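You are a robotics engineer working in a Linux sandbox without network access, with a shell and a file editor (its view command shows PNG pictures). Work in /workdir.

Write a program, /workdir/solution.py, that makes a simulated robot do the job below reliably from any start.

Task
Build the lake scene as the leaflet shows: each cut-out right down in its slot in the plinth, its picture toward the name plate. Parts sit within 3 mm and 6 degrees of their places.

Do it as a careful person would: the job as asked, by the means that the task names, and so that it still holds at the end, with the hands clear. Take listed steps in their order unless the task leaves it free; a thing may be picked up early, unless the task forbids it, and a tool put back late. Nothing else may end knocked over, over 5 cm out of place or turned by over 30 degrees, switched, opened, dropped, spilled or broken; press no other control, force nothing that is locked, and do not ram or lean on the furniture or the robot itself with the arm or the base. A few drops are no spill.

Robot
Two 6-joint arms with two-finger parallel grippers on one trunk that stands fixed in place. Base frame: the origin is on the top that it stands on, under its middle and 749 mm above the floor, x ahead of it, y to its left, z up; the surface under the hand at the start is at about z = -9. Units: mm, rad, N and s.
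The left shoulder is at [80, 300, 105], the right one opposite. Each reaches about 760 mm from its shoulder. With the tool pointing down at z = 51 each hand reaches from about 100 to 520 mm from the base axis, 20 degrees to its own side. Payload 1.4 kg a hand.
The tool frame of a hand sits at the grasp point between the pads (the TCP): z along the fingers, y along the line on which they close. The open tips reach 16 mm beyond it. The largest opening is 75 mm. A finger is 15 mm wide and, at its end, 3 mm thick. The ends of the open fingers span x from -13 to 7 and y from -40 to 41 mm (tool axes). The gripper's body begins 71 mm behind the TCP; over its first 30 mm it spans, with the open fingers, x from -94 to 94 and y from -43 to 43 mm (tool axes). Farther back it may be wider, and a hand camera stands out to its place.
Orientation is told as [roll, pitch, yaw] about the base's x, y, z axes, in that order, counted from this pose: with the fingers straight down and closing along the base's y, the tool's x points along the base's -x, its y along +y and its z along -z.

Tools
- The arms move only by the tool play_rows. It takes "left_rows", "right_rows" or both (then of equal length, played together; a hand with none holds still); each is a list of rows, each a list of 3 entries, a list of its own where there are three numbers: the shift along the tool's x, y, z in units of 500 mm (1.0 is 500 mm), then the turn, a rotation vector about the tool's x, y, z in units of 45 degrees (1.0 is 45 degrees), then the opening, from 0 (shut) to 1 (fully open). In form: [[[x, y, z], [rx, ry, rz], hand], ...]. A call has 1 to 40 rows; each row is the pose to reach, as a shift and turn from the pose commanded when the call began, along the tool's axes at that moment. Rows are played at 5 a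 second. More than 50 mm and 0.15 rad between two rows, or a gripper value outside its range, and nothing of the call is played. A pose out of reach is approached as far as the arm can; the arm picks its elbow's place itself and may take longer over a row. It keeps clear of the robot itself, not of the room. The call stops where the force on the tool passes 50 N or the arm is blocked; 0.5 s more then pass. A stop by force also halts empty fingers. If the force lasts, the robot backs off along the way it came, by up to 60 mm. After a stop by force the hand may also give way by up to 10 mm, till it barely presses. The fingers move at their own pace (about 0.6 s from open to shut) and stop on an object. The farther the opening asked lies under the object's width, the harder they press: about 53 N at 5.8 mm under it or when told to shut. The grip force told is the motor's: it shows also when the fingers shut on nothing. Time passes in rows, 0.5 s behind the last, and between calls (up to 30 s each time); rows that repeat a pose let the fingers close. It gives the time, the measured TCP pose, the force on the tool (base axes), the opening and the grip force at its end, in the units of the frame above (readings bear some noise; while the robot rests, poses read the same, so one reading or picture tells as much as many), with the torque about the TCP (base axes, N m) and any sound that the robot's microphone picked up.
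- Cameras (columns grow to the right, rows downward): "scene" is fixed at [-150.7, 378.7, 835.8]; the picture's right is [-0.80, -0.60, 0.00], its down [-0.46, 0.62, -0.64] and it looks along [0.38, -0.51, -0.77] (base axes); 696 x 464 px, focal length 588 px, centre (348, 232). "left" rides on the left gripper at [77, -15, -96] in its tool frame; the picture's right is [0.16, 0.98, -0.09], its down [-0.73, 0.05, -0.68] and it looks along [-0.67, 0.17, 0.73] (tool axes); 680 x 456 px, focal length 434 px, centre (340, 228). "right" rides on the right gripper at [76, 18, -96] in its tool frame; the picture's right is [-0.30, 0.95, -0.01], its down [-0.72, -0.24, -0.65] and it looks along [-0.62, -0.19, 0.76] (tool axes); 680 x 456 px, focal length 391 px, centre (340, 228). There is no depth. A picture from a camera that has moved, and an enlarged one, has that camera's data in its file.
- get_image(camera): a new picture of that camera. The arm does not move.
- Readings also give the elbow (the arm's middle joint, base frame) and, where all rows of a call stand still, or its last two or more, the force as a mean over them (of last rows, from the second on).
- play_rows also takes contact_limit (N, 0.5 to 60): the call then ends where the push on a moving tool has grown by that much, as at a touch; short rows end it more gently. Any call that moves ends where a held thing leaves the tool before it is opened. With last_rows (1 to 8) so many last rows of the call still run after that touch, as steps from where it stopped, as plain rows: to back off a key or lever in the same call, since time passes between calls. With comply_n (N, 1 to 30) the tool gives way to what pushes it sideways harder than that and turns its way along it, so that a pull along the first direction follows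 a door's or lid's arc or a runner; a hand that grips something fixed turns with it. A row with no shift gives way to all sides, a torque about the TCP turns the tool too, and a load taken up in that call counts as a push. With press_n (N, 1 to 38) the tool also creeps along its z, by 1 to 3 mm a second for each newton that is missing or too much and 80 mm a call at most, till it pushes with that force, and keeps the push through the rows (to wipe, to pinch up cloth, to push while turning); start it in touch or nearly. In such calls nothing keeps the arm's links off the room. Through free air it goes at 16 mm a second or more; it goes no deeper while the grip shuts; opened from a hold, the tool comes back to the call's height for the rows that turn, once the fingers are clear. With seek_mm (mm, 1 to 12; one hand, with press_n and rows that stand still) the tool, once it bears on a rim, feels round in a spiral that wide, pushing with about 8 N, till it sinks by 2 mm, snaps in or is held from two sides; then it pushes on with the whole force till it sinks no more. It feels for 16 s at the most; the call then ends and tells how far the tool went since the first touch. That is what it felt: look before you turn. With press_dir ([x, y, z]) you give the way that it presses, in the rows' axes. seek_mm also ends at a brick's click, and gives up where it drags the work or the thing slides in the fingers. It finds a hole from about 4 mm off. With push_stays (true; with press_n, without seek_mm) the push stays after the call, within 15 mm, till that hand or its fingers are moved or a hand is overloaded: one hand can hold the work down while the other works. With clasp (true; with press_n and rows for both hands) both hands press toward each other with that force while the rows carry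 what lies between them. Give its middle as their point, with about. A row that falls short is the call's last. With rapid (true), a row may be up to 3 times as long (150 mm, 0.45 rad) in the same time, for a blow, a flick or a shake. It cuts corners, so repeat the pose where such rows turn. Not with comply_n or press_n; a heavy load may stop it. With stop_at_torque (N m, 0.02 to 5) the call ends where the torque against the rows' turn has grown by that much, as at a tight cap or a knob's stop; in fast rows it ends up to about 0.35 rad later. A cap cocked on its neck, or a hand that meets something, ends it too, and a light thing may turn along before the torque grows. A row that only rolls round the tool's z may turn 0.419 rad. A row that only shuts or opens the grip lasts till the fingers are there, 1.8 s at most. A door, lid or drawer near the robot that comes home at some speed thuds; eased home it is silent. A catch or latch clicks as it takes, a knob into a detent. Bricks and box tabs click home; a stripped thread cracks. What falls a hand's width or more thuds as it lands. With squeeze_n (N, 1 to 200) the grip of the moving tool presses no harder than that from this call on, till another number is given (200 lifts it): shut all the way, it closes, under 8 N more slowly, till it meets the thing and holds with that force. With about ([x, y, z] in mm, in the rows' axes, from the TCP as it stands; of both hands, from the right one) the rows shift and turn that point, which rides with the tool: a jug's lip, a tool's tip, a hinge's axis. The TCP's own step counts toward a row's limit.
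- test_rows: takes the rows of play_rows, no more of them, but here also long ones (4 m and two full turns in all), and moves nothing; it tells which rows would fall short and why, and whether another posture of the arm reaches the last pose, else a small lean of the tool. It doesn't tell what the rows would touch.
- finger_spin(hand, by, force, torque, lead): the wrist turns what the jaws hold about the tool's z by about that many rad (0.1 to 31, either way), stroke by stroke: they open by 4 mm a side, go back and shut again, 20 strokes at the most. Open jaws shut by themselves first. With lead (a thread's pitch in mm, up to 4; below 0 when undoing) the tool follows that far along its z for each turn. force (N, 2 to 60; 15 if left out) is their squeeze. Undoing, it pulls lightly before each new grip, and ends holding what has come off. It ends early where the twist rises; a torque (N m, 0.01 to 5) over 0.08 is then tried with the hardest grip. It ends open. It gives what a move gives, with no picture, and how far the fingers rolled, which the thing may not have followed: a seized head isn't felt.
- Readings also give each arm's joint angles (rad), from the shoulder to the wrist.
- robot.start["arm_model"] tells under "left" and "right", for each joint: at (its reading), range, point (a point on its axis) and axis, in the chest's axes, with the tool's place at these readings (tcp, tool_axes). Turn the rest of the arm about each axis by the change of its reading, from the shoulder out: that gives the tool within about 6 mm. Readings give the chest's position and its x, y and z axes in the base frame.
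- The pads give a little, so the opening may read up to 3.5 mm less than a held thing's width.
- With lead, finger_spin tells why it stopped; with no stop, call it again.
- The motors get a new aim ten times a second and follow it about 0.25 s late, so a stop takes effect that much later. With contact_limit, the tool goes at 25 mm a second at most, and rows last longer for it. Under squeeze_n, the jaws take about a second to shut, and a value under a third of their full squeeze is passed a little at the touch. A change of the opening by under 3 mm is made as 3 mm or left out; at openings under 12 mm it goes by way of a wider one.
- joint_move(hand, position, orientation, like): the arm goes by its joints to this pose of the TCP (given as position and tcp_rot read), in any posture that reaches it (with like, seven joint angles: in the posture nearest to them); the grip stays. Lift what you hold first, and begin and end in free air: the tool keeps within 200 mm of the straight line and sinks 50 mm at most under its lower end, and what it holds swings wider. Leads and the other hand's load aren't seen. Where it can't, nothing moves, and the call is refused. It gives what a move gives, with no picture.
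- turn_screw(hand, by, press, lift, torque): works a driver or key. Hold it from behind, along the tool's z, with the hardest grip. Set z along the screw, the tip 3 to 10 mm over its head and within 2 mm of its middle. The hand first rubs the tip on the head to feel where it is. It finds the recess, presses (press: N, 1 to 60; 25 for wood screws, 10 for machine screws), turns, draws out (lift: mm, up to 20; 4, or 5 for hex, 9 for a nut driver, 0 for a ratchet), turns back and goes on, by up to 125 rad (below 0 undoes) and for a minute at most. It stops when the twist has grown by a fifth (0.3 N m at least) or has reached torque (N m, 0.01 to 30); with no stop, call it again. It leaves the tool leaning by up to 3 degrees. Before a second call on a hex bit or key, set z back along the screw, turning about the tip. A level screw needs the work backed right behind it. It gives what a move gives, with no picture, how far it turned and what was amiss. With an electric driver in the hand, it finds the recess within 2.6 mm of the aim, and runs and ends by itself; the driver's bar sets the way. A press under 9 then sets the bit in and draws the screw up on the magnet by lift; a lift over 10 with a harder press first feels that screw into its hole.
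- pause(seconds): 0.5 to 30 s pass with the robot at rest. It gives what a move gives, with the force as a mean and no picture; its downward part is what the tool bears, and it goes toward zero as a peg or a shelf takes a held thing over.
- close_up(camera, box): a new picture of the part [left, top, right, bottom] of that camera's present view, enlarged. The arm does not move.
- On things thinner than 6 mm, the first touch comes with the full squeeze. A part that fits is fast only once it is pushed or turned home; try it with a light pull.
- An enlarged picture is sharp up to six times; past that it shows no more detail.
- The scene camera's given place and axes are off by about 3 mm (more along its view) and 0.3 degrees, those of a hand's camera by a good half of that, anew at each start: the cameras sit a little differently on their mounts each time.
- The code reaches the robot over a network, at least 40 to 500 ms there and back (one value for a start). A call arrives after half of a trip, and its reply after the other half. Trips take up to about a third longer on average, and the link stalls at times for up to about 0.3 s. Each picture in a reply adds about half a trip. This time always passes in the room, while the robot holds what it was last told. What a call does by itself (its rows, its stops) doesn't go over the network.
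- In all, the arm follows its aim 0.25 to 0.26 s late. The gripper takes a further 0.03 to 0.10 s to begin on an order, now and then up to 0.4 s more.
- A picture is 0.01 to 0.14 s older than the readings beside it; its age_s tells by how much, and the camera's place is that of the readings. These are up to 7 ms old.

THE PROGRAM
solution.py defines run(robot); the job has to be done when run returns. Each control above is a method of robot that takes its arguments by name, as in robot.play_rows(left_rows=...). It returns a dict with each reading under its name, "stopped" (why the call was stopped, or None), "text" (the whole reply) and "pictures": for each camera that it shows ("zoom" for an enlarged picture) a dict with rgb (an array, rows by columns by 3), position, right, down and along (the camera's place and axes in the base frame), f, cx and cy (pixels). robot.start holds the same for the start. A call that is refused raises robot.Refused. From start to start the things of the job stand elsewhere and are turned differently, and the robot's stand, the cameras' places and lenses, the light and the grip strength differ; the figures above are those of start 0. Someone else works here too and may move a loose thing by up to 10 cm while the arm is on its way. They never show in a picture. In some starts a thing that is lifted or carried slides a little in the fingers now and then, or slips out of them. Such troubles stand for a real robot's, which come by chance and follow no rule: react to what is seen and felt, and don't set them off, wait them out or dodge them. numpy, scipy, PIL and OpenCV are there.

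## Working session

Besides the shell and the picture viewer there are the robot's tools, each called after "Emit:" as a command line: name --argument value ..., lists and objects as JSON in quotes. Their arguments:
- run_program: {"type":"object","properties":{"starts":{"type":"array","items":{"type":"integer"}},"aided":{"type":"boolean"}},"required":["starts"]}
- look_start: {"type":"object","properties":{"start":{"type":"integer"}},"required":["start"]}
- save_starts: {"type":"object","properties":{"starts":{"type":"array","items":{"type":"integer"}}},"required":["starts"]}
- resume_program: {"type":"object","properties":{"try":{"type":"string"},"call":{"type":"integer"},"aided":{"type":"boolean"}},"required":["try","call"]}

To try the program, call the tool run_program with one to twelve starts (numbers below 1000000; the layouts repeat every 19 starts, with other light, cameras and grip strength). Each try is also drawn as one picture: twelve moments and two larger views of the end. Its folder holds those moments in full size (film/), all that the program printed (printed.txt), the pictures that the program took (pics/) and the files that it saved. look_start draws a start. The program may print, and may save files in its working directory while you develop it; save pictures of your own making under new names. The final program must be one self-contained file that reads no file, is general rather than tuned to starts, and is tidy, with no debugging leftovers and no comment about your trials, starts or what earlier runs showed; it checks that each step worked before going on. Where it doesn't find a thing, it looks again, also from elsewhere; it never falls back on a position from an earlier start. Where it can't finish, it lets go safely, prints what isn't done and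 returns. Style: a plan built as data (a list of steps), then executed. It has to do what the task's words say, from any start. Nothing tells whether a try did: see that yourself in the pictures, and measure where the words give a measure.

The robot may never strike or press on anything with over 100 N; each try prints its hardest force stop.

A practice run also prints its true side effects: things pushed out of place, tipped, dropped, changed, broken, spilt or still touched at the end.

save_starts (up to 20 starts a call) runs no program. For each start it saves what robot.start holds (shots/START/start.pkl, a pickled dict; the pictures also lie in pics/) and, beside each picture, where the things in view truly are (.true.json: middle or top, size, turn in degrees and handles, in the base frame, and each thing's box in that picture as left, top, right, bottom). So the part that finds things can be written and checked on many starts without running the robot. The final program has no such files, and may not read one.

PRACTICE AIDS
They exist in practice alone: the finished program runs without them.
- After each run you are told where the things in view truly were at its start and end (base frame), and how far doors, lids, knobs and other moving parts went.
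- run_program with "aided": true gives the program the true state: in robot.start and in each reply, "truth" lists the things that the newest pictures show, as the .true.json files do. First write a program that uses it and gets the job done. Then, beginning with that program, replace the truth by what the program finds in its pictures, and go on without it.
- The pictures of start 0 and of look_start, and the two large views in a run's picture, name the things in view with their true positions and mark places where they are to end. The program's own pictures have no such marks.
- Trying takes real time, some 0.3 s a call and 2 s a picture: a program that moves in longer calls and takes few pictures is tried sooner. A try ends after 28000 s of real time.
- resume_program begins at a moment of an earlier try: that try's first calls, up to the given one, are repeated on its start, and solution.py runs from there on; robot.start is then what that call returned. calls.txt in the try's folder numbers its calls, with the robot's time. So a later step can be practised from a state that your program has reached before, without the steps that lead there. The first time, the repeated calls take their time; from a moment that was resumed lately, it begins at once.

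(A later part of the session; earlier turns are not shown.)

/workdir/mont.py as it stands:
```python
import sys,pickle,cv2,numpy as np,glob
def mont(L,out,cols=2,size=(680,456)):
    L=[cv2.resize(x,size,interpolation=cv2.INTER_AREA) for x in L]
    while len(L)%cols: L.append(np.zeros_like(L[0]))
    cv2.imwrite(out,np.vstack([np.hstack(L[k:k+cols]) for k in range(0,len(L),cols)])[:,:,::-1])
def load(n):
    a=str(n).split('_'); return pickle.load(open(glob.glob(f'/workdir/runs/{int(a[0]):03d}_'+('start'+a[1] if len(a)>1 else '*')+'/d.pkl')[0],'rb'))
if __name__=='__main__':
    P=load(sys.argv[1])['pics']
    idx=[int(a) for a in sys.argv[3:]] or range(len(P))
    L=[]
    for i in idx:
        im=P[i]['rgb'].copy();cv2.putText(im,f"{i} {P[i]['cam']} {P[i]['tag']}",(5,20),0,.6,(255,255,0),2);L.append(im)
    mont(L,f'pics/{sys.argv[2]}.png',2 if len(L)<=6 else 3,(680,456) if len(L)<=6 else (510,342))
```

```bash
cd /workdir && cat p/c_vis.py
```

```text
# ---------------------------------------------------------------- pictures

def camera_pose(picture):
    return pose(Rotation.from_matrix(np.transpose([picture[k] for k in ("right", "down", "along")])).as_matrix(),
                picture["position"])


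class View:
    """A hand camera's picture; mount is the camera's pose in the tool's frame."""

    def __init__(self, hand, picture, mount, opening):
        self.hand, self.rgb, self.mount = hand, picture["rgb"], mount
        self.f, self.centre = picture["f"], np.array([picture["cx"], picture["cy"]]) - 0.5
        self.q = joints(hand, camera_pose(picture) @ inv(mount))
        logs = np.log(cv2.GaussianBlur(self.rgb.astype(np.float32), (0, 0), 0.7) + 25)
        red, green, blue = np.moveaxis(logs, -1, 0)
        self.tones = np.dstack([logs.mean(-1), red - blue, red - green])
        self.clear = self.beside_fingers(opening)
        # The commonest tint outside the wood is that of the grey table: the light's colour cast.
        tints = self.tones[::4, ::4, 1:][(self.clear[::4, ::4] > 0) & (self.rgb[::4, ::4].max(-1) < 250)]
        self.tones[..., 1:] -= np.median(tints[tints[:, 0] < np.percentile(tints[:, 0], 15) + 0.15], 0)

    def pixels(self, points):
        """Where points given in the camera's frame show."""
        return self.centre + self.f * points[..., :2] / np.maximum(points[..., 2:], 1)

    def beside_fingers(self, opening):
        clear = np.zeros(self.rgb.shape[:2], np.uint8)
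        clear[3:-3, 3:-3] = 1
        parts = [list(itertools.product((-60, 14), (-50, 50), (-68, -85)))]
        for side, k in itertools.product((-1, 1), range(len(FINGER) - 1)):
            parts.append([(x, side * (opening / 2 + y), z + 1.5) for z, back, thick in FINGER[k:k + 2]
                          for x in (back, 8.5) for y in (-2, thick + 1.5)])
        for part in parts:
            corners = self.pixels(apply(inv(self.mount), np.array(part, float)))
            cv2.fillConvexPoly(clear, cv2.convexHull(corners.astype(np.int32)), 0)
        return clear

    def edges_near(self, at, across, signed, reach, keep=6):
        """The edges on a line across each given pixel: their offsets and strengths (0 to 1)."""
        steps = np.arange(-reach - 2, reach + 3)
        line = at[:, None] + steps[:, None] * across[:, None]
        tones = np.mean([sample(self.tones, line + k * across[:, None, ::-1] * (1, -1)) for k in (-2, 0, 2)], 0)
        rise = tones[:, 2:] - tones[:, :-2]
        power = np.where(signed[:, None], rise[..., 0], norm(rise * (1, 1.3, 1.3), axis=-1))
        before, here, after = power[:, :-2], power[:, 1:-1], power[:, 2:]
        peak = (here > before) & (here >= after) & (sample(self.clear, line[:, 2:-2]) > 0)
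        strength = peak * np.clip((here - 0.035) / 0.12, 0, 1)
        place = steps[2:-2] + (after - before) / np.maximum(2 * (2 * here - before - after), 1e-6) * peak
        best = np.argsort(-peak.astype(float) * here, axis=1)[:, :keep]
        return np.take_along_axis(place, best, 1), np.take_along_axis(strength, best, 1)


def sample(image, at):
    at = np.asarray(at, np.float32)
    if at.ndim == 2:
        return sample(image, at[None])[0]
    return cv2.remap(image, at[..., 0], at[..., 1], cv2.INTER_LINEAR)


def closeness(offsets, places, strengths, width):
    """How well each found edge agrees with the expected offset."""
    return strengths * np.exp(-0.5 * ((places - offsets[..., None]) / width) ** 2)


# ---------------------------------------------------------------- what is where

BASE_ERROR = np.array([10, 6, 3, 0.5 * DEG, 1.1 * DEG, 0.2 * DEG])
JOINT_ERROR = np.array([0.7, 0.9, 0.6, 1.8, 1.8, 1.6]) * DEG
JOINT_DRIFT = np.array([0.15, 0.15, 0.15, 0.25, 0.25, 0.3]) * DEG   # the part that changes with posture
MOUNT_ERROR = np.array([1.5, 1.5, 1.5, 0.17 * DEG, 0.17 * DEG, 0.17 * DEG])
PLAY_IN_SLOT = np.array([1.2, 0.3, 0.3, 2 * DEG, 0.3 * DEG, 0.5 * DEG])


class World:
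    """An estimate, with its covariance, of where things stand and of how the arms' readings err."""

    def __init__(self):
        start = {"scale": ([0.97], [0.03]), "table": ([-5], [6]),
                 "board": ([300, 0, -np.pi / 2], [60, 100, 0.2]), "plinth": ([300, 0, 0], [60, 100, 2])}
        for hand in SIDE:
            for name, spread in (("base", BASE_ERROR), ("joints", JOINT_ERROR), ("drift", JOINT_DRIFT),
                                 ("mount", MOUNT_ERROR)):
                start[hand, name] = np.zeros(6), spread
        start.update({card: (np.zeros(6), PLAY_IN_SLOT) for card in SHAPES})
        ends = np.cumsum([len(mean) for mean, _ in start.values()])
        self.index = {key: slice(end - len(start[key][0]), end) for key, end in zip(start, ends)}
        self.x = np.concatenate([mean for mean, _ in start.values()]).astype(float)
        self.P = np.diag(np.concatenate([spread for _, spread in start.values()]) ** 2.0)
        self.holders = []    # those found so far
        self.seats = {}      # card: seat
        self.held = {}       # hand: card, its pose in the tool's frame
        self.last_q = {}     # hand: its joint readings at its last picture

    def __getitem__(self, key):
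        return self.x[self.index[key]]

    @property
    def scale(self):
        return self.x[0]

    def copy(self):
        other = object.__new__(World)
        other.__dict__.update({name: value.copy() for name, value in self.__dict__.items()})
        return other

    def assume(self, key, mean, spread):
        """Sets a part of the estimate anew."""
        part = self.index[key]
        self.x[part] = mean
        self.P[part], self.P[:, part] = 0, 0
        self.doubt(key, spread)

    def doubt(self, key, spread, through=None):
        """Widens a part of the estimate."""
        part = self.index[key]
        root = np.diag(spread) if through is None else through * spread
        self.P[part, part] += root @ root.T

    def advance(self, view):
        """Allows for what may have changed since this hand's last picture."""
        kept = 0.99 * np.exp(-norm(view.q - self.last_q.get(view.hand, view.q)))
        part = self.index[view.hand, "drift"]
        self.x[part] *= kept
        self.P[part] *= kept
        self.P[:, part] *= kept
        self.doubt((view.hand, "drift"), JOINT_DRIFT * np.sqrt(1 - kept ** 2))
        for holder in self.holders:
            self.doubt(holder, [0.3, 0.3, 0.1 * DEG])
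        for card in self.seats:
            self.doubt(card, PLAY_IN_SLOT * (0.1, 0.03, 0.03, 0.15, 0.03, 0.03))
        if view.hand in self.held:
            self.doubt_grip(view.hand, [0.5, 0.05, 0.7, 0.2 * DEG, 1 * DEG, 0.2 * DEG])
        self.last_q[view.hand] = view.q

    def stand(self, card, seat):
        self.held = {hand: held for hand, held in self.held.items() if held[0] != card}
        self.seats[card] = seat
        self.assume(card, 0, PLAY_IN_SLOT)

    def take(self, hand, card, q):
        """The card goes from its seat into the plane between the fingers."""
        T = inv(self.tool(hand, q)) @ self.card_pose(card)
        normal = np.array([0, np.sign(T[1, 1]), 0])
        up = np.cross(T[:3, 0], normal) / norm(T[::2, 0][:2])
        self.held[hand] = card, pose(np.transpose([np.cross(normal, up), normal, up]), T[:3, 3] * (1, 0, 1))
        del self.seats[card]
        self.assume(card, 0, np.zeros(6))
        self.doubt_grip(hand, [1, 0.2, 1, 0.5 * DEG, 1.5 * DEG, 0.5 * DEG])

    def doubt_grip(self, hand, spread):
        """Allows for the held card having slid between the pads and turned about them."""
        through = np.eye(6)
        through[:3, 3:] = np.cross(np.eye(3), apply(inv(self.held[hand][1]), PAD[None])[0])
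        self.doubt(self.held[hand][0], np.array(spread), through)

    def tool(self, hand, q):
        """The true pose of the tool at these joint readings."""
        return nudge(self[hand, "base"]) @ forward(hand, q + self[hand, "joints"] + self[hand, "drift"])

    def readings(self, hand, T):
        """The joint readings at which the tool truly has this pose."""
        return joints(hand, inv(nudge(self[hand, "base"])) @ T) - self[hand, "joints"] - self[hand, "drift"]

    def holder_pose(self, holder):
        x, y, yaw = self[holder]
        return pose(turn(2, yaw), (x, y, self["table"][0]))

    def seat_pose(self, seat):
        place = self.scale * np.array([seat.x, seat.y, TOP[seat.holder]])
        return self.holder_pose(seat.holder) @ pose(np.diag([seat.facing, seat.facing, 1]), place)

    def card_pose(self, card):
        return self.seat_pose(self.seats[card]) @ nudge(self[card])

    def grip(self, hand):
        """The held card's pose in the tool's frame."""
        card, T = self.held[hand]
        return T @ nudge(self[card])

    def camera(self, view):
        return self.tool(view.hand, view.q) @ view.mount @ nudge(self[view.hand, "mount"])

    def bodies(self, view, only=None):
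        """The poses of the known things in the camera's frame."""
        poses = {name: self.holder_pose(name) for name in self.holders if only in (None, name)}
        poses.update({card: self.card_pose(card) for card in self.seats if only in (None, card)})
        if view.hand in self.held and only in (None, self.held[view.hand][0]):
            poses[self.held[view.hand][0]] = self.tool(view.hand, view.q) @ self.grip(view.hand)
        to_camera = inv(self.camera(view))
        return {name: to_camera @ T for name, T in poses.items()}

    def visible(self, view, points):
        """Which of these points, given in the camera's frame, show in the picture."""
        shows = (sample(view.clear, view.pixels(points)) > 0) & (points[:, 2] > 30)
        for name, T in self.bodies(view).items():
            to_body = inv(T)
            start = apply(to_body, points) / self.scale
            ray = to_body[:3, 3] / self.scale - start + 1e-9
            if name in BLOCKS:
                for low, high in np.array(BLOCKS[name]):
                    a, b = (low + 0.3 - start) / ray, (high - 0.3 - start) / ray
                    shows &= np.maximum(np.minimum(a, b).max(1), 0) > np.minimum(np.maximum(a, b).min(1), 1)
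            else:
                for y in (-1, 0, 1):
                    t = (y - start[:, 1]) / ray[:, 1]
                    hit = start + t[:, None] * ray
                    shows &= (t < 0.002) | (t > 1) | (SHAPES[name].depth(hit[:, 0], hit[:, 2]) < 0.6)
        return shows

    def expected_edges(self, view, only=None):
        """The edge samples that should show: body, point on it, pixel, way across, signed, weight."""
        rows = []
        for name, T in self.bodies(view, only).items():
            edges = EDGES[name] @ T[:3, :3].T
            points = self.scale * edges[:, 0] + T[:3, 3]
            facing = np.einsum("nkj,nj->nk", edges[:, 2:4], points) < 0
            at = view.pixels(points)
            step = view.pixels(points + edges[:, 1]) - at
            across = step[:, ::-1] * (1, -1) / np.maximum(norm(step, axis=1, keepdims=True), 1e-6)
            brighter = np.sum((view.pixels(points + edges[:, 4]) - at) * across, 1)
            across[brighter < 0] *= -1
            rows.append((np.full(len(at), name, "U8"), EDGES[name][:, 0], at, across,
                         facing[:, 1] & (abs(brighter) > 0.3),
                         facing.any(1) * np.minimum(norm(step, axis=1) / 8, 1), points))
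        *columns, points = map(np.concatenate, zip(*rows))
        keep = (columns[-1] > 0.15) & self.visible(view, points)
        if len(self.seats) + len(self.held) < len(SHAPES):    # unknown cards hide the racks' slots
            keep &= ~((columns[0] == "board") & columns[4])
        return [column[keep] for column in columns]

    def slopes(self, view, names, points, at, across, only):
        """How far each edge sample moves across itself with each number of the estimate."""
        slopes, members = np.zeros((len(at), len(self.x))), {name: names == name for name in set(names)}
        for key, part in self.index.items():
            unseen = key[0] != view.hand if isinstance(key, tuple) else key in SHAPES and key not in members
            if unseen or only not in (None, key):
                continue
            for k in range(part.start, part.stop):
                self.x[k] += 1e-5
                for name, T in self.bodies(view, key if key in SHAPES else None).items():
                    if name in members:
                        own = members[name]
                        moved = view.pixels(apply(T, self.scale * points[own])) - at[own]
                        slopes[own, k] = np.sum(moved * across[own], 1) / 1e-5
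                self.x[k] -= 1e-5
        return slopes

    def explain(self, view, holder, place):
        """The likeliest estimate by which the holder looks as if it stood at this place."""
        corners = np.repeat(list(itertools.product((-70, 70), (-70, 70), [TOP[holder]])), 2, axis=0)
        across = np.tile(np.eye(2), (4, 1))
        there = self.copy()
        there[holder][:] = place
        at, wanted = (view.pixels(apply(w.bodies(view, holder)[holder], self.scale * corners)) for w in (self, there))
        H = self.slopes(view, np.full(8, holder), corners, at, across, None)
        gap = np.sum((wanted - at) * across, 1)
        return self.x + self.P @ H.T @ np.linalg.solve(H @ self.P @ H.T + 50 * np.eye(8), gap)

    def fit(self, view, only=None, search=30, guess=None):
        """Brings the estimate, or that of one card only, in line with the edges in the picture.

        Gives the square of how many standard deviations it had to move for that."""
        prior = self.x.copy()
        root = np.linalg.cholesky(self.P + 1e-12 * np.eye(len(prior)))
        rng = np.random.default_rng(0)
        if guess is not None:
            self.x = guess
        for widest in (search, 10, 4):
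            names, points, at, across, signed, weight = self.expected_edges(view, only)
            if len(at) < 10:
                self.x = prior
                return 0.0
            slopes = self.slopes(view, names, points, at, across, only)
            U, gains, V = np.linalg.svd(slopes @ root, full_matrices=False)
            A, V = (U * gains)[:, gains > 0.2], V[gains > 0.2]
            base = slopes @ (prior - self.x)
            reach = int(np.clip(3 * np.percentile(norm(A, axis=1), 90) + 3, 4, widest))
            found = view.edges_near(at, across, signed, reach)

            def score(z, width):
                near = closeness(base + z @ A.T, *found, width).max(-1)
                return 0.3 * near @ weight - 0.5 * np.sum(z * z, -1)

            def settle(z, widths):
                for width in widths:
                    near = closeness(base + A @ z, *found, width)
                    trust = weight * near.sum(1) / (near.sum(1) + 0.2) / (2.5 * width ** 2)
                    target = (near * found[0]).sum(1) / (near.sum(1) + 1e-12) - base
                    information = (A.T * trust) @ A + np.eye(len(z))
                    z = np.linalg.solve(information, A.T @ (trust * target))
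                return z, information

            starts = [V @ np.linalg.solve(root, self.x - prior)]
            if reach > 10:
                spread = np.minimum(1.2, reach / 3 * np.sqrt(len(at) / (gains[0] * gains[:len(V)])))
                spread *= gains[:len(V)] > gains[0] / 6
                guesses = starts[0] + rng.normal(size=(20 * reach, len(V))) * spread
                starts += list(guesses[np.argsort(-score(guesses, reach / 10))[:8]])
            widths = np.geomspace(max(reach / 8, 1.5), 0.9, 12)
            z, information = max((settle(z, widths) for z in starts), key=lambda s: score(s[0], 1.2))
            self.x = prior + root @ V.T @ z
        seen = root @ V.T
        self.P = self.P - seen @ (np.eye(len(z)) - inv(information)) @ seen.T
        return z @ z

    def support(self, view, only=None):
        """For each thing in view: how much of its edges is found, and how much should show."""
        names, _, at, across, signed, weight = self.expected_edges(view, only)
        if not len(at):
            return {}
        near = closeness(np.zeros(len(at)), *view.edges_near(at, across, signed, 4), 1.2).max(1)
        return {str(name): np.array([near @ (weight * (names == name)), weight[names == name].sum()])
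                for name in set(names)}
```

```bash
cd /workdir && cat p/d_find.py p/e_plan.py
```

```text
# ---------------------------------------------------------------- finding things

def evidence(support):
    """Above 0 where more than half of the expected edges are found."""
    return sum(found - 0.5 * expected for found, expected in support.values())


def top_pattern(holder, x, y):
    """A holder's top at the given places of its frame: wood against its surroundings, and slots."""
    wood, slots = np.zeros((2,) + x.shape, np.float32)
    for low, high in np.array(BLOCKS[holder]):
        if high[2] == TOP[holder]:
            outside = box_distance(np.stack([x, y], -1), low[:2], high[:2])
            wood += 2.0 * (outside < 0) - (outside < 20)
    for slot_x, slot_y, tab in SLOTS[holder] * (holder == "plinth"):
        across = ((y - slot_y) / 5) ** 2
        slots += (abs(x - slot_x) < tab / 2) * (1 - across) * np.exp(-across / 2)
    return np.dstack([wood, 5 * slots])


def likely_places(world, view, holder, count=6, cell=3.0):
    """Where the holder may stand, as (x, y, yaw), by matching its top to the picture as seen from above."""
    reach, yaws = ((130, np.arange(0, 360, 4)) if holder == "plinth" else (370, np.arange(-120, -59, 3)))
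    middle, span = ((290, 0), (200, 320)) if holder == "plinth" else (world["plinth"][:2], (140, 140))
    xs, ys = (m + np.arange(-r - reach, r + reach, cell) for m, r in zip(middle, span))
    ground = np.stack(np.meshgrid(xs, ys, world["table"] + world.scale * TOP[holder], indexing="ij"), -1)
    points = apply(inv(world.camera(view)), ground[:, :, 0])
    tones = sample(cv2.blur(view.tones, (3, 3)), view.pixels(points))
    shows = (sample(view.clear, view.pixels(points)) > 0) & (points[..., 2] > 30)
    wood = np.clip((tones[..., 1] - 0.15) / 0.15, 0, 1)
    dark = np.clip(cv2.morphologyEx(tones[..., 0].copy(), cv2.MORPH_BLACKHAT, np.ones((4, 4))) / 0.5 - 0.2, 0, 1)
    wood = cv2.morphologyEx(wood, cv2.MORPH_CLOSE, np.ones((4, 4)))
    seen = (np.dstack([wood - 0.45, 3 * dark * wood]) * shows[..., None]).astype(np.float32)
    x, y = np.meshgrid(*[np.arange(-reach, reach, cell) / world.scale] * 2, indexing="ij")
    scores = np.array([cv2.matchTemplate(seen, top_pattern(holder, x * np.cos(a) + y * np.sin(a),
                                                           y * np.cos(a) - x * np.sin(a)), cv2.TM_CCORR)
                       for a in yaws * DEG])
    for _ in range(count):
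        k, i, j = np.unravel_index(scores.argmax(), scores.shape)
        yield xs[i] + reach, ys[j] + reach, yaws[k] * DEG
        scores[np.cos((yaws - yaws[k]) * DEG) > 0.97, max(i - 4, 0):i + 5, max(j - 4, 0):j + 5] = -np.inf


class Reading:
    """An estimate fitted to a picture, and how well the picture bears it out."""

    def __init__(self, world, view, handicap=0, **options):
        self.world = world.copy()
        surprise = self.world.fit(view, **options)
        self.support = self.world.support(view)
        self.score = evidence(self.support) - 0.5 * surprise - handicap

    def share(self, name, least=30):
        """The share of a thing's edges that is found (a holder's with its cards'); None if too few are in view."""
        parts = [name] + [card for card, seat in self.world.seats.items() if seat.holder == name]
        found, expected = sum(self.support.get(part, np.zeros(2)) for part in parts)
        return found / expected if expected >= least else None

    def doubtful(self, limit):
        return [name for name in self.world.holders if self.share(name) is not None and self.share(name) < limit]


def best_of(readings):
    return max(readings, key=lambda reading: reading.score)


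def find_holder(world, view, holder):
    """The best reading of the picture if nothing is known of where this holder stands."""
    trial, readings = world.copy(), []
    trial.holders = sorted({holder, *world.holders})
    for place in likely_places(world, view, holder):
        trial.assume(holder, place, [40, 40, 10 * DEG])
        readings.append(Reading(trial, view, handicap=15, search=24))
    return best_of(readings)


def interpret(world, view):
    """The best reading of the picture: all is as expected, or the arm is off, or something has been moved."""
    best = Reading(world, view, search=45)
    if best.doubtful(0.72):
        jolted = world.copy()
        jolted.doubt((view.hand, "drift"), 2 * JOINT_DRIFT)
        for holder in world.holders:
            jolted.doubt(holder, [5, 5, 2 * DEG])
        best = best_of([best, Reading(jolted, view, handicap=8, search=45)])
    for holder in best.doubtful(0.62):
        for x, y, yaw in likely_places(world, view, holder):
            astray = (yaw - world[holder][2] + np.pi) % (2 * np.pi) - np.pi
            if abs(astray) < 12 * DEG and norm(world[holder][:2] - (x, y)) < 70:
                guess = world.explain(view, holder, (x, y, world[holder][2] + astray))
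                best = best_of([best, Reading(world, view, search=24, guess=guess)])
    for holder in best.doubtful(0.62):
        best = best_of([best, find_holder(world, view, holder)])
    return best


def picture_evidence(world, view, card):
    """Above 0 where the face in view is coloured or plain as the card's facing wants it."""
    shape, T = SHAPES[card], world.bodies(view, card)[card]
    x, z = (a.ravel() for a in np.meshgrid(np.arange(-87, 88, 2.0), np.arange(-50, 0, 2.0) + shape.height))
    side = np.sign(inv(T)[1, 3])
    points = apply(T, world.scale * np.c_[x, np.full(len(x), 1.1 * side), z][(shape.depth(x, z) > 2.5) & (z > 2)])
    points = points[world.visible(view, points)]
    sharpness = abs(points @ T[:3, 1]) / norm(points, axis=1) * view.f / points[:, 2]    # pixels to a mm
    points = points[sharpness > 0.3]
    if card in WHITE_CARDS or len(points) < 15:
        return 0.0
    _, warmth, redness = sample(view.tones, view.pixels(points)).T
    coloured = np.hypot(warmth - np.clip(warmth, 0.08, 0.3), 2.5 * redness - warmth) > 0.19
    return -side * np.clip(4 * coloured.mean() - 1, -1, 1) * min(len(points) / 12, 20)


def rack_evidence(world, view, slots):
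    """For each card, facing and one of these slots that it is made for: how well that fits the picture."""
    scores = {}
    for (x, y, tab), card, facing in itertools.product(slots, SHAPES, (1, -1)):
        if SHAPES[card].tab == tab:
            trial = world.copy()
            trial.seats = {other: seat for other, seat in world.seats.items() if (seat.x, seat.y) != (x, y)}
            trial.stand(card, Seat("board", x, y, facing))
            trial.fit(view, only=card, search=16)
            scores[card, trial.seats[card]] = (evidence(trial.support(view, card))
                                               + picture_evidence(trial, view, card))
    return scores


def best_seating(scores):
    """The likeliest seat of each card, and by how much it beats the next best reading of that slot."""
    seats, margins = {}, {}
    for card, seat in sorted(scores, key=scores.get, reverse=True):
        if card not in seats and all((seat.x, seat.y) != (s.x, s.y) for s in seats.values()):
            rivals = [score for (c, s), score in scores.items()
                      if (s.x, s.y) == (seat.x, seat.y) and (c, s) != (card, seat) and c not in seats]
            seats[card], margins[card] = seat, scores[card, seat] - max(rivals + [0])
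    return seats, margins

# ---------------------------------------------------------------- planning

LOWEST = np.array([-130, -70, 24, -86, -80, -116]) * DEG    # joint ranges, with a little to spare
HIGHEST = np.array([130, 100, 160, 86, 80, 116]) * DEG
PARKED = {hand: np.array([55 * side, -25, 95, 60, 0, 0]) * DEG for hand, side in SIDE.items()}
AMPLE = 35.0                    # more room than this counts for nothing


def spare_range(q):
    """How far the joints are from the nearest end of their range."""
    return np.nan_to_num(np.minimum(q - LOWEST, HIGHEST - q), nan=-1).min(-1)


def gripper_balls(opening, spacing):
    """The gripper with its camera as balls (x, y, z, radius) in the tool's frame."""
    balls = []
    for z in np.r_[np.arange(16, -50, -spacing), -54, -71]:
        back, thick = (np.interp(-z, -FINGER[:, 0], FINGER[:, k]) for k in (1, 2))
        balls += [(x, side * (opening / 2 + thick), z, 0) for side in (-1, 1)
                  for x in np.linspace(back, 7, 2 + int((7 - back) / (1.5 * spacing)))]
    balls += [(x, y, -84, 14) for x in (-82, -56, -30, -4) for y in (-31, 0, 31)]
    balls += [(-44, 0, z, 42) for z in (-120, -165)]
    return np.array(balls + [(92, y, -108, 24) for y in (-16, 16)] + [(45, 0, -125, 22)], float)


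def card_balls(world, card, grip):
    outline = SHAPES[card].outline
    points = np.concatenate([outline[cv2.convexHull(outline.astype(np.float32), returnPoints=False)[:, 0]],
                             SHAPES[card].edges[::9, 0, ::2]])
    points = apply(grip, world.scale * np.insert(points, 1, 0, axis=1))
    return np.c_[points, np.ones(len(points))]


def room(world, poses, balls, ignore=None):
    """The free room round the balls at each of the tool's poses."""
    s, points = world.scale, apply(poses, balls[:, :3]).reshape(-1, 3)
    radii = np.resize(balls[:, 3], len(points))
    if "board" not in world.holders:    # keep above all that may stand on the table
        x, _, z = points.T
        free = np.minimum(z - 160, np.maximum(360 + 0.3 * z - x, z - 290)) - radii
        return np.minimum(free, AMPLE).reshape(poses.shape[:-2] + (-1,)).min(-1)
    # Beside and behind the board stand other things and the leaflet; the robot's mast is at the origin.
    x, y, z = apply(inv(world.holder_pose("board")), points).T
    free = np.minimum.reduce([z, np.maximum(np.minimum(335 * s + 70 - abs(x), 100 * s + 75 - y), z - 175),
                              np.maximum(100 * s + 35 + 0.3 * z - y, z - 290),
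                              np.hypot(points[:, 0], points[:, 1]) - 70, AMPLE + radii])
    low = np.flatnonzero(z - radii < 160 + AMPLE)
    for holder in world.holders:
        near = low[z[low] - radii[low] < TOP[holder] + AMPLE]
        local = apply(inv(world.holder_pose(holder)), points[near])
        for corners in s * np.array(BLOCKS[holder]):
            free[near] = np.minimum(free[near], box_distance(local, *corners))
    points, radii = points[low], radii[low]
    for card in world.seats.keys() - {ignore}:
        T = inv(world.card_pose(card))
        near = abs(points @ T[1, :3] + T[1, 3]) - radii < AMPLE
        x, y, z = apply(T, points[near]).T
        outside = np.maximum(np.maximum(-s * SHAPES[card].depth(x / s, z / s), abs(x) - 88), z - 118)
        free[low[near]] = np.minimum(free[low[near]], np.hypot(y, np.maximum(outside, 0)) - 1)
    return (free.reshape(poses.shape[:-2] + (-1,)) - balls[:, 3]).min(-1)


def subdivide(path, pieces):
    """Splits each leg of the paths (..., corners, 6) into equal pieces."""
    share = np.arange(pieces)[:, None] / pieces
    legs = path[..., :-1, None, :] * (1 - share) + path[..., 1:, None, :] * share
    return np.concatenate([legs.reshape(path.shape[:-2] + (-1, 6)), path[..., -1:, :]], -2)


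def find_path(world, hand, start, goal, balls):
    """Joint readings that lead from start to goal with much room all round, or None."""
    def rooms(paths):
        return room(world, world.tool(hand, paths), balls)

    def cost(paths, pieces):
        steps = subdivide(paths, pieces)
        free, length = rooms(steps), norm(np.gradient(steps, axis=-2) * (3, 3, 3, 2.5, 2, 1.2), axis=-1)
        return (np.sum(length * (1 + 40 * (1 - free / AMPLE) ** 3), -1) + 2 * np.sum(length ** 2, -1)
                + 3 * np.maximum(needed + 2 - free.min(-1), 0))

    rng = np.random.default_rng(0)
    needed = min(11, rooms(np.array([start, goal])).min() - 2)
    line = np.linspace(start, goal, 5)
    if rooms(subdivide(line, 12)).min() >= min(25, rooms(line[[0, -1]]).min() - 1):
        return subdivide(line, 20)
    for boldness in (0.1, 0.2, 0.3, 0.3, 0.4):
        arch = np.outer([0, 0.8, 1, 0.8, 0], [0, -1, -0.2, -0.4, 0, 0])
        best = (line + np.linspace(0, 3 * boldness, 6)[:, None, None] * arch)
        for spread in np.geomspace(boldness, 0.02, round(6 + 30 * boldness)):
            paths = np.repeat(best, 7, axis=0)
            paths[1:, 1:-1] += rng.normal(size=(41, 3, 6)) * spread * (rng.random((41, 3, 1)) < 0.6)
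            paths[:, 1:-1] = np.clip(paths[:, 1:-1], LOWEST + 2 * DEG, HIGHEST - 2 * DEG)
            best = paths[np.argsort(cost(paths, round(5 + 20 * boldness)))[:6]]
        if rooms(subdivide(best[0], 40)).min() >= needed:
            return subdivide(best[0], 20)
    return None


def grasps(card, scale):
    """Ways to hold a card by its faces: the tool's poses in the card's frame, and their drawbacks."""
    shape, poses, costs = SHAPES[card], [], []
    heights = np.arange(shape.height, 12, -1.0)
    places = np.arange(-48, 49, 8.0) if shape.tab > 100 else np.arange(-12, 13, 3.0)
    for x in places:
        cover = np.mean([shape.depth(np.full(len(heights), x + dx), heights + dz) > 0
                         for dx in (-6, -3, 0, 3, 6) for dz in (-6, -3, 0, 3, 6)], 0)
        if cover.max() < 0.6:
            continue
        highest = heights[np.argmax(cover >= min(0.96, cover.max()))]
        for z, lean, way in itertools.product({highest, max(highest - 6, heights[-1])}, range(-32, 33, 8), (0, 1)):
            R = turn(2, way * np.pi) @ turn(1, lean * DEG) @ FINGERS_DOWN
            poses.append(pose(R, scale * np.array([x, 0, z]) - R @ PAD))
            costs.append(0.3 * (x / 45) ** 2 + 0.3 * (lean / 30) ** 2 + 1.5 * (1 - cover.max())
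                         + 0.05 * (z == highest))
    return np.array(poses), np.array(costs)


def clear_rise(world, card, grasp):
    """How far the open fingers have to rise from this grasp to be clear of the card."""
    return max(world.scale * SHAPES[card].height - apply(grasp, PAD[None])[0, 2] + 16, HOVER)


HOVER = TAB_DEPTH + 14    # a card is this far above its seat at both ends of its way


@dataclass
class Transfer:
    hand: str
    grasp: np.ndarray
    target: Seat
    key: tuple


def free_seats(world, card):
    """Where the card can be stood for a change of grip."""
    taken = [seat for other, seat in world.seats.items() if other != card]
    for holder, slots in SLOTS.items():
        for x, y, tab in slots:
            spare = (tab - SHAPES[card].tab) / 2
            if spare >= 0 and not any((t.holder, t.y) == (holder, y) and abs(t.x - x) < tab / 2 for t in taken):
                for dx, facing in itertools.product((0, 5 - spare, spare - 5) if spare > 20 else (0,), (1, -1)):
                    yield Seat(holder, x + dx, y, facing)


def find_route(world, card, goal, barred=()):
    """The best chain of transfers that brings the card to the goal, or None."""
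    poses, drawbacks = grasps(card, world.scale)
    rises = np.array([[0, HOVER / 2, clear_rise(world, card, T)] for T in poses])
    balls = gripper_balls(NARROW, 8)

    def seat_costs(seat):
        tools = world.seat_pose(seat) @ shift(z=rises) @ poses[:, None]
        spare = np.array([spare_range(world.readings(hand, tools)).min(-1) for hand in SIDE]) / DEG
        usable = (spare > 1).any(0)
        free = np.full(len(poses), -99.0)
        if usable.any():
            free[usable] = room(world, tools[usable], balls, ignore=card).min(-1)
        costs = 0.4 * np.maximum(1 - spare / 6, 0) ** 2 + 0.5 * np.maximum(1 - free / 6, 0) ** 2
        return np.where((spare > 1) & (free > -4), costs, np.inf)

    start = world.seats[card]
    costs = {seat: seat_costs(seat) for seat in (start, goal)}

    def link(a, b):
        total = 1 + drawbacks + costs[a] + costs[b]
        for source, target, *which in barred:
            if (source, target) == (a, b):
                total[tuple(which)] = np.inf
        h, k = np.unravel_index(np.argmin(total), total.shape)
        return total[h, k], Transfer(list(SIDE)[h], poses[k], b, (a, b, h, k))

    direct = link(start, goal)
    if direct[0] < 2.1:
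        return [direct[1]]
    costs.update({seat: seat_costs(seat) for seat in free_seats(world, card) if seat not in costs})
    links = {(a, b): link(a, b) for a in costs for b in costs}
    routes = {b: (links[start, b][0], [links[start, b][1]]) for b in costs}
    for _, ((a, b), (cost, transfer)) in itertools.product(range(3), links.items()):
        if routes[a][0] + cost < routes[b][0]:
            routes[b] = routes[a][0] + cost, routes[a][1] + [transfer]
    return routes[goal][1] if routes[goal][0] < np.inf else None


NARROW = 7.0


def viewpoints(world, lens, targets, eye):
    """Joint readings, best first, at which the camera sees the targets from near the place eye."""
    rng, n = np.random.default_rng(0), 30000
    R = turn(0, rng.normal(0, 0.35, n)) @ turn(1, rng.normal(0, 0.35, n)) @ turn(2, rng.uniform(0, 2 * np.pi, n))
    astray = rng.normal(0, 40, (n, 3))
    tools = pose(R @ FINGERS_DOWN, eye + astray) @ shift(*-lens.mount[:3, 3])
    q = world.readings(lens.hand, tools)
    q, tools, astray = (a[spare_range(q) > 3 * DEG] for a in (q, tools, astray))
    seen = sample(cv2.erode(lens.clear, np.ones((31, 31))), lens.pixels(apply(inv(tools @ lens.mount), targets)))
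    best = np.argsort(norm(astray, axis=1) / 100 + tools[:, 2, 2] - 3 * seen.mean(1))[:300]
    return q[best[room(world, tools[best], gripper_balls(0, 20)) > 30]]
```

```bash
cd /workdir && cat p/f_arms.py p/g_job.py src/dbg.py dev.py sl.py
```

```text
# ---------------------------------------------------------------- moving and looking

class Trouble(Exception):
    """A step did not go as planned."""


class Arms:
    """Moves the arms by their joint readings and takes pictures."""

    def __init__(self, robot):
        self.robot, self.reply = robot, robot.start
        self.opening = {hand: self.width(hand) for hand in SIDE}
        self.q = {hand: joints(hand, read_pose(self.reply, hand)) for hand in SIDE}
        self.mount = {hand: inv(read_pose(self.reply, hand)) @ camera_pose(self.reply["pictures"][hand])
                      for hand in SIDE}

    def width(self, hand):
        return self.reply[hand + "_width"]

    def play(self, hand, path, **options):
        """One row for each set of joint readings. Tells whether all of them were played."""
        steps = [offset(T) for T in inv(forward(hand, self.q[hand])) @ forward(hand, path)]
        rows = [[(step[:3] / 500).tolist(), (step[3:] / (45 * DEG)).tolist(), min(self.opening[hand] / 75, 1)]
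                for step in steps]
        self.reply = self.robot.play_rows(**{hand + "_rows": rows}, **options)
        self.q[hand] = joints(hand, read_pose(self.reply, hand))
        dbg_play(self, hand, path, options)  #DBG
        return not self.reply["stopped"]

    def follow(self, hand, path, stride=40.0, **options):
        """Follows a closely spaced path, at most stride mm a row and slower toward its ends."""
        marks = apply(forward(hand, path), np.vstack([np.zeros(3), np.eye(3)]))
        moved = norm(np.diff(marks[:, 0], axis=0), axis=1)
        turned = norm(np.diff(marks[:, 1:] - marks[:, :1], axis=0), axis=(1, 2)) / np.sqrt(2)
        gone = np.r_[0, np.cumsum(np.maximum(moved, 320 * turned))]
        pace = np.minimum(stride, 8 + 0.5 * np.minimum(gone, gone[-1] - gone))
        count = np.r_[0, np.cumsum(np.diff(gone) / np.minimum(pace[1:], pace[:-1]))]
        ticks = np.linspace(0, count[-1], int(count[-1]) + 2)[1:]
        rows = np.transpose([np.interp(ticks, count, angles) for angles in np.transpose(path)])
        return all(self.play(hand, part, **options) for part in np.array_split(rows, 1 + len(rows) // 22))

    def set_opening(self, hand, opening, **options):
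        self.opening[hand] = opening
        self.play(hand, [self.q[hand]] * 3, **options)

    def view(self, hand):
        picture = self.robot.get_image(camera=hand)["pictures"][hand]
        view = View(hand, picture, self.mount[hand], self.width(hand))
        view.args = hand, picture, self.mount[hand], self.width(hand)  #DBG
        self.q[hand] = view.q
        return view

# ---------------------------------------------------------------- the job

class Builder:
    def __init__(self, robot):
        self.arms, self.world = Arms(robot), World()
        self.lens = {hand: View(hand, robot.start["pictures"][hand], self.arms.mount[hand], 0) for hand in SIDE}
        self.working = None    # the hand that is not parked
        self.support = {}      # of the last picture

    # ---- seeing

    def look(self, hand):
        """Takes a picture and brings the estimate in line with it."""
        view = self.arms.view(hand)
        self.world.advance(view)
        before = self.world.copy()  #DBG
        if self.world.holders:
            self.reading = interpret(self.world, view)
            self.lost = self.reading.doubtful(0.5)
            self.support = self.reading.support  #DBG
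            self.world = self.reading.world  #DBG
        dbg_look(self, view, before)  #DBG
        if self.world.holders:  #DBG
            self.world = before  #DBG
            if self.lost: dbg('LOST', self.lost)  #DBG
            if not self.lost:
                self.world = self.reading.world
        return view

    def tool(self, hand):
        return self.world.tool(hand, self.arms.q[hand])

    # ---- moving

    def balls(self, hand):
        balls = gripper_balls(max(self.arms.opening[hand], 2), 18)
        if hand in self.world.held:
            return np.vstack([balls, card_balls(self.world, self.world.held[hand][0], self.world.grip(hand))])
        return balls

    def path_to(self, hand, q):
        if self.working not in (None, hand):
            self.park(self.working)
        self.working = hand
        path = None if spare_range(q) < -2 * DEG else find_path(self.world, hand, self.arms.q[hand], q,
                                                                self.balls(hand))
        if path is None:
            raise Trouble("no free way for the %s hand" % hand)
        return path

    def travel(self, hand, path):
        if not self.arms.follow(hand, path):
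            raise Trouble("stopped on the way: %s" % self.arms.reply["stopped"])

    def park(self, hand):
        self.travel(hand, self.path_to(hand, PARKED[hand]))
        self.working = None

    def approach(self, hand, aim):
        """Goes to the pose that aim() gives, with a look shortly before it gets there."""
        path = self.path_to(hand, self.world.readings(hand, aim()))
        far = np.flatnonzero(norm(forward(hand, path)[:, :3, 3] - forward(hand, path[-1])[:3, 3], axis=1) > 45)
        if len(far) > 1:
            self.travel(hand, path[:far[-1] + 1])
            self.look(hand)
            path = self.path_to(hand, self.world.readings(hand, aim()))
        self.travel(hand, path)
        self.look(hand)

    def line(self, hand, target, stride, **options):
        here = self.tool(hand)
        way = offset(inv(here) @ target)
        count = 1 + int(max(norm(way[:3]), 150 * norm(way[3:])) / stride)
        path = self.world.readings(hand, np.array([here @ nudge(way * (k + 1) / count) for k in range(count)]))
        if spare_range(path).min() < -2 * DEG:
            raise Trouble("out of the %s arm's reach" % hand)
        return self.arms.play(hand, path, **options)

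    def miss(self, hand, target):
        """How far the fingers, or the corners of the held card's tab, are off: across and in the card's plane."""
        points = np.array([(-30, 0, 0), (30, 0, 0), (0, 0, 30.0)])
        if hand in self.world.held:
            half = SHAPES[self.world.held[hand][0]].tab / 2
            points = apply(self.world.grip(hand), np.array([(-half, 0, -TAB_DEPTH), (half, 0, -TAB_DEPTH)]))
        off = apply(inv(target) @ self.tool(hand), points) - points
        return abs(off[:, 1]).max(), norm(off[:, ::2], axis=1).max()

    def settle(self, hand, target, across, within):
        """Corrects the command until the readings show the tool at the target."""
        for _ in range(6):
            if np.all(np.less(self.miss(hand, target), (across, within))):
                break
            self.line(hand, target, 6)

    def view_from(self, hand, targets, eye):
        for q in viewpoints(self.world, self.lens[hand], targets, eye)[:1]:
            self.travel(hand, self.path_to(hand, q))
            return self.look(hand)
        raise Trouble("no viewpoint")

    # ---- the steps

    def raise_hands(self):
        for hand in SIDE:
            self.travel(hand, np.linspace(self.arms.q[hand], self.arms.q[hand] - (0, 28 * DEG, 0, 0, 0, 0), 30))
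            self.arms.opening[hand] = 0
            self.travel(hand, np.linspace(self.arms.q[hand], PARKED[hand], 60))

    def view_from_above(self, hand, middle, aside):
        square = np.array([(x, y, 0.0) for x in (-110, 0, 110) for y in (-110, 0, 110)])
        return self.view_from(hand, square + np.r_[middle, 25], np.r_[np.add(middle, aside), 355])

    def find_holders(self):
        for hand, y in (("right", -50), ("right", -170), ("left", 70), ("left", 190), ("left", -50)):
            self.world = World()
            view = self.view_from_above(hand, (285, y), (-25, 130 * SIDE[hand]))
            first = find_holder(self.world, view, "plinth")
            if (first.share("plinth", 60) or 0) < 0.7:
                continue
            self.world = first.world
            view = self.view_from_above(hand, self.world["plinth"][:2], (-130, 0))
            if (self.reading.share("plinth", 100) or 0) < 0.8:
                continue
            both = find_holder(self.world, view, "board")
            if (both.share("board", 60) or 0) > 0.6:
                self.world = both.world
                return
        raise Trouble("the plinth and the racks were not found")

    def get_bearings(self, hand):
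        """Shows the plinth to an arm whose errors are not known yet."""
        for aside in ((-25, 130 * SIDE[hand]), (-130, 0), (-110, 110 * SIDE[hand])):
            before = self.world.copy()
            self.view_from_above(hand, self.world["plinth"][:2], aside)
            if not self.lost and (self.reading.share("plinth", 80) or 0) > 0.78:
                return
            self.world = before
        raise Trouble("the %s hand's camera does not find the plinth" % hand)

    def read_racks(self):
        """Finds which card stands in which slot of the racks, and which way round."""
        scores = {}
        for hand in sorted(SIDE, key=lambda hand: hand != self.working):
            if hand not in self.world.last_q:
                self.get_bearings(hand)
            slots = [slot for slot in SLOTS["board"] if slot[0] * SIDE[hand] < 0]
            unsure = slots
            eyes = [(110, -140, 260), (110, 130, 270), (-110, -140, 230), (0, -190, 230), (0, 100, 260),
                    (150, -170, 200), (-90, 110, 260)]
            for count, (inward, y, z) in enumerate(eyes):
                board, s = self.world.holder_pose("board"), self.world.scale
                targets = np.array([(x + k * tab / 2, y, 50) for x, y, tab in unsure for k in (-1, 0, 1)])
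                eye = apply(board, np.array([[SIDE[hand] * (inward - 235 * s), y, z]]))[0]
                view = self.view_from(hand, apply(board, s * targets), eye)
                if self.lost:
                    continue
                for _ in range(2):
                    new = rack_evidence(self.world, view, slots)
                    total = scores | {key: scores.get(key, 0) + score for key, score in new.items()}
                    seats, margins = best_seating(total)
                    if seats == self.world.seats:
                        break
                    self.world.seats = {}
                    for card, seat in seats.items():
                        self.world.stand(card, seat)
                scores = total
                dbg('margins', {c: round(m) for c, m in margins.items()})  #DBG
                unsure = [(seat.x, seat.y, SHAPES[card].tab) for card, seat in seats.items() if margins[card] < 10]
                if count and not unsure:
                    break
                unsure = unsure if count else slots
        if len(seats) < len(SHAPES) or min(margins.values()) < 3:
            raise Trouble("the cut-outs in the racks could not be told apart")

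    def pick(self, card, hand, grasp):
        seat = self.world.seats[card]
        rise = clear_rise(self.world, card, grasp)
        spare = room(self.world, self.world.seat_pose(seat) @ grasp, gripper_balls(NARROW, 8), ignore=card)
        self.arms.opening[hand] = NARROW + np.clip(2 * (spare - 3), 0, 11)

        def aim(height, leaning=True):
            top = self.world.scale * SHAPES[card].height * leaning
            x, y, _ = apply(nudge(self.world[card]), np.array([[0, 0, top]]))[0]
            return self.world.seat_pose(seat) @ shift(x, y * leaning, height) @ grasp

        dbg('== pick', card, hand, seat)  #DBG
        self.approach(hand, lambda: aim(rise))
        self.settle(hand, aim(rise), 1, 2)
        if not self.line(hand, aim(0), 5, contact_limit=25):
            raise Trouble("the fingers met something beside the %s" % card)
        self.look(hand)
        self.settle(hand, aim(0, False), 0.5, 1.2)
        self.arms.set_opening(hand, 0)
        self.world.doubt(card, PLAY_IN_SLOT * (0.3, 1, 0.3, 1, 1, 0.3))
        self.look(hand)
        self.world.take(hand, card, self.arms.q[hand])
        self.line(hand, shift(z=HOVER) @ self.tool(hand), 4)
        self.world.doubt(seat.holder, [1, 1, 0.5 * DEG])
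        self.look(hand)

    def place(self, card, hand, seat):
        def aim(height):
            return self.world.seat_pose(seat) @ shift(z=height) @ inv(self.world.grip(hand))

        def height():
            return (inv(self.world.seat_pose(seat)) @ self.tool(hand) @ self.world.grip(hand))[2, 3]

        dbg('== place', card, hand, seat)  #DBG
        self.seat = seat  #DBG
        self.approach(hand, lambda: aim(HOVER))
        for attempt in range(4):
            for _ in range(4):
                self.settle(hand, aim(TAB_DEPTH + 4), 0.3, 1)
                self.look(hand)
                if np.all(np.less(self.miss(hand, aim(TAB_DEPTH + 4)), (0.5, 1.6))):
                    break
            self.line(hand, aim(5), 3, contact_limit=20)
            self.look(hand)
            if height() < 8:
                break
            self.line(hand, shift(z=8) @ self.tool(hand), 4)
        else:
            raise Trouble("the %s does not enter its slot" % card)
        self.line(hand, aim(-1.5), 3, contact_limit=20)
        self.look(hand)
        grasp = inv(self.world.grip(hand))
        self.arms.set_opening(hand, NARROW)
        self.world.stand(card, seat)
        self.look(hand)
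        self.line(hand, shift(z=clear_rise(self.world, card, grasp)) @ self.tool(hand), 8)
        self.look(hand)

    def put(self, card):
        goal = Seat("plinth", *SLOTS["plinth"][list(SHAPES).index(card)][:2], 1)
        while self.world.seats[card] != goal:
            route = find_route(self.world, card, goal)
            if route is None:
                raise Trouble("no way to bring the %s to its slot" % card)
            self.pick(card, route[0].hand, route[0].grasp)
            self.place(card, route[0].hand, route[0].target)


PLAN = [("raise_hands",), ("find_holders",), ("read_racks",)] + [("put", card) for card in SHAPES]


def run(robot):
    builder = Builder(robot)
    for step, *arguments in PLAN:
        getattr(builder, step)(*arguments)
    builder.park(builder.working)

import pickle as _pk, traceback as _tb, time as _tm
np.set_printoptions(precision=1,suppress=True,linewidth=220)
_LOG=[];_LOOKS=[];_N=[0]
def dbg(*a): _LOG.append(' '.join(str(x) for x in a))
def _o(T): return offset(T)/[1,1,1,DEG,DEG,DEG]
def dbg_play(A,h,path,opt):
    r=A.reply;_N[0]+=1;T=forward(h,path[-1]);M=forward(h,A.q[h])
    dbg(f"  c{_N[0]} {h[0]} n{len(path)} t{r['t']:.0f} lag",_o(inv(T)@M),'F',np.array(r[h+'_wrist_force']),'w',r[h+'_width'],opt or '',('STOP '+r['stopped']) if r['stopped'] else '')
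def _ws(w):
    d=dict(w.copy().__dict__);d['seats']={c:(s.holder,s.x,s.y,s.facing) for c,s in w.seats.items()};d['P']=d['P'].copy();return d
def dbg_look(B,v,before):
    _N[0]+=1;w=B.world;h=v.hand;pic=dict(v.args[1]);pic['rgb']=cv2.imencode('.jpg',pic['rgb'],[1,96,cv2.IMWRITE_JPEG_SAMPLING_FACTOR,cv2.IMWRITE_JPEG_SAMPLING_FACTOR_444])[1]
    s=' '.join(f'{k[:4]}:{a/b:.2f}/{b:.0f}' for k,(a,b) in sorted(B.support.items()) if b>8)
    if h in w.held:
        c=w.held[h][0];s+=f' | grip {w[c]/[1,1,1,DEG,DEG,DEG]}'
        if hasattr(B,'seat'):
            e=_o(inv(w.seat_pose(B.seat))@B.tool(h)@w.grip(h))
            if norm(e[:3])<40: s+=f' at {e}'
    dbg(f' L{len(_LOOKS)} c{_N[0]}',s,'dP',(w['plinth']-before['plinth'])/[1,1,DEG],'dB',(w['board']-before['board'])/[1,1,DEG])
    _LOOKS.append(dict(args=(h,pic)+v.args[2:],before=_ws(before),after=_ws(w)))
_run=run
def run(robot):
    t=_tm.process_time()
    try: _run(robot)
    except Exception: dbg(_tb.format_exc());print(_tb.format_exc()[-300:])
    dbg('cpu',_tm.process_time()-t)
    open('log.txt','w').write('\n'.join(_LOG)+'\n');_pk.dump(_LOOKS,open('looks.pkl','wb'))
import glob,pickle,time,sys
_src=''.join(open(f).read()+'\n' for f in sorted(glob.glob('/workdir/p/[a-z]_*.py')))
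open('/workdir/_all.py','w').write(_src)
import importlib; import _all; from _all import *
from mont import mont,load
np.set_printoptions(precision=2,suppress=True,linewidth=200)
def tdict(truth):
    o={}
    for t in truth:
        n=t['name']
        k='plinth' if 'plinth' in n else 'board' if 'board' in n else n.split()[0] if 'cut-out' in n else n
        o[k]=t
    return o
_T={}
def start_truth(i):
    import json
    o={}
    for f in glob.glob(f'/workdir/shots/{i}/pics/*.true.json'): o.update(tdict(json.load(open(f))['things']))
    return o
def from_truth(tr):
    w=World();b=tr['board'];s=b['size'][0]/670
    w.assume('scale',[s],[.001]);w.assume('table',[b['foot_top_z'][0]],[.3])
    for h in('board','plinth'): w.assume(h,tr[h]['centre'][:2]+[tr[h]['yaw']*DEG],[.4,.4,.4*DEG]);w.holders.append(h)
    for c in SHAPES:
        if c not in tr: continue
        best=None
        for h in SLOTS:
            p=apply(inv(w.holder_pose(h)),np.array([tr[c]['centre']],float))[0]/s
            for x,y,t in SLOTS[h]:
                d=np.hypot(p[0]-x,p[1]-y)
                if best is None or d<best[0]: best=(d,Seat(h,x,y,1 if np.cos(tr[c]['yaw']*DEG-w[h][2])>0 else -1))
        w.seats[c]=best[1]
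    dflt=dict(sky=(0,1),lake=(3,-1),maple=(4,1),pine=(5,-1),boat=(6,-1),swan=(7,1),reed=(8,-1),tent=(9,-1))
    for c,(k,f) in dflt.items(): w.seats.setdefault(c,Seat('board',*SLOTS['board'][k][:2],f))
    for a,b in(('hill','mountain'),('mountain','hill')):
        if a not in w.seats:
            o=w.seats.get(b,Seat('board',235,24,-1)); w.seats[a]=Seat('board',*SLOTS['board'][2 if o.x>0 else 1][:2],o.facing)
    return w
def overlay(w,v,k=1,txt=''):
    im=cv2.resize(v.rgb,None,fx=k,fy=k,interpolation=cv2.INTER_CUBIC)
    cs,_=cv2.findContours(cv2.resize(v.clear,None,fx=k,fy=k),cv2.RETR_LIST,cv2.CHAIN_APPROX_SIMPLE);cv2.drawContours(im,cs,-1,(80,80,255),1)
    if w.holders:
        names,_,at,ac,sg,wt=w.expected_edges(v)
        if len(at):
            near=closeness(np.zeros(len(at)),*v.edges_near(at,ac,sg,4),1.2).max(1)
            for p,n,g in zip((at+.5)*k-.5,ac,near):
                t=n[::-1]*(1,-1)*1.5*k
                cv2.line(im,tuple(np.round((p-t)*16).astype(int)),tuple(np.round((p+t)*16).astype(int)),(0,255,0) if g>.3 else (255,0,0),1,cv2.LINE_AA,4)
    cv2.putText(im,txt,(5,im.shape[0]-10),0,.6*k,(255,255,0),2)
    return im
def sup(w,v): return ' '.join(f'{k}:{a/b:.2f}/{b:.0f}' for k,(a,b) in sorted(w.support(v).items()))
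def view_of(p):
    h=p['cam'];m=p['mount'] if 'mount' in p else inv(read_pose(p['state'],h))@camera_pose(p)
    return View(h,p,m,p['state'][h+'_width'])
for _n in('dbg','dbg_play','dbg_look'): setattr(_all,_n,lambda *a:None)
def rundir(n):
    a=str(n).split('_'); return glob.glob(f'/workdir/runs/{int(a[0]):03d}_'+('start'+a[1] if len(a)>1 else '*'))[0]
def looks(n): return pickle.load(open(rundir(n)+'/looks.pkl','rb'))
def mkworld(d):
    w=World();w.__dict__.update({k:v.copy() for k,v in d.items()});w.seats={c:Seat(*s) for c,s in d['seats'].items()};return w
def mkview(l):
    h,pic,m,o=l['args'];pic=dict(pic);pic['rgb']=cv2.imdecode(pic['rgb'],1);return View(h,pic,m,o)
from dev import *
# sl.py RUN idx...  (suffix r = raw picture) -> pics/m1.png
L=looks(sys.argv[1]);o=[]
for a in sys.argv[2:]:
    l=L[int(a.rstrip('r'))];v=mkview(l)
    o.append(v.rgb if a.endswith('r') else overlay(mkworld(l['after']),v,1,'L'+a))
mont(o,'pics/m1.png',min(len(o),2 if len(o)<=4 else 3),(680,456) if len(o)<=4 else (560,376))
```

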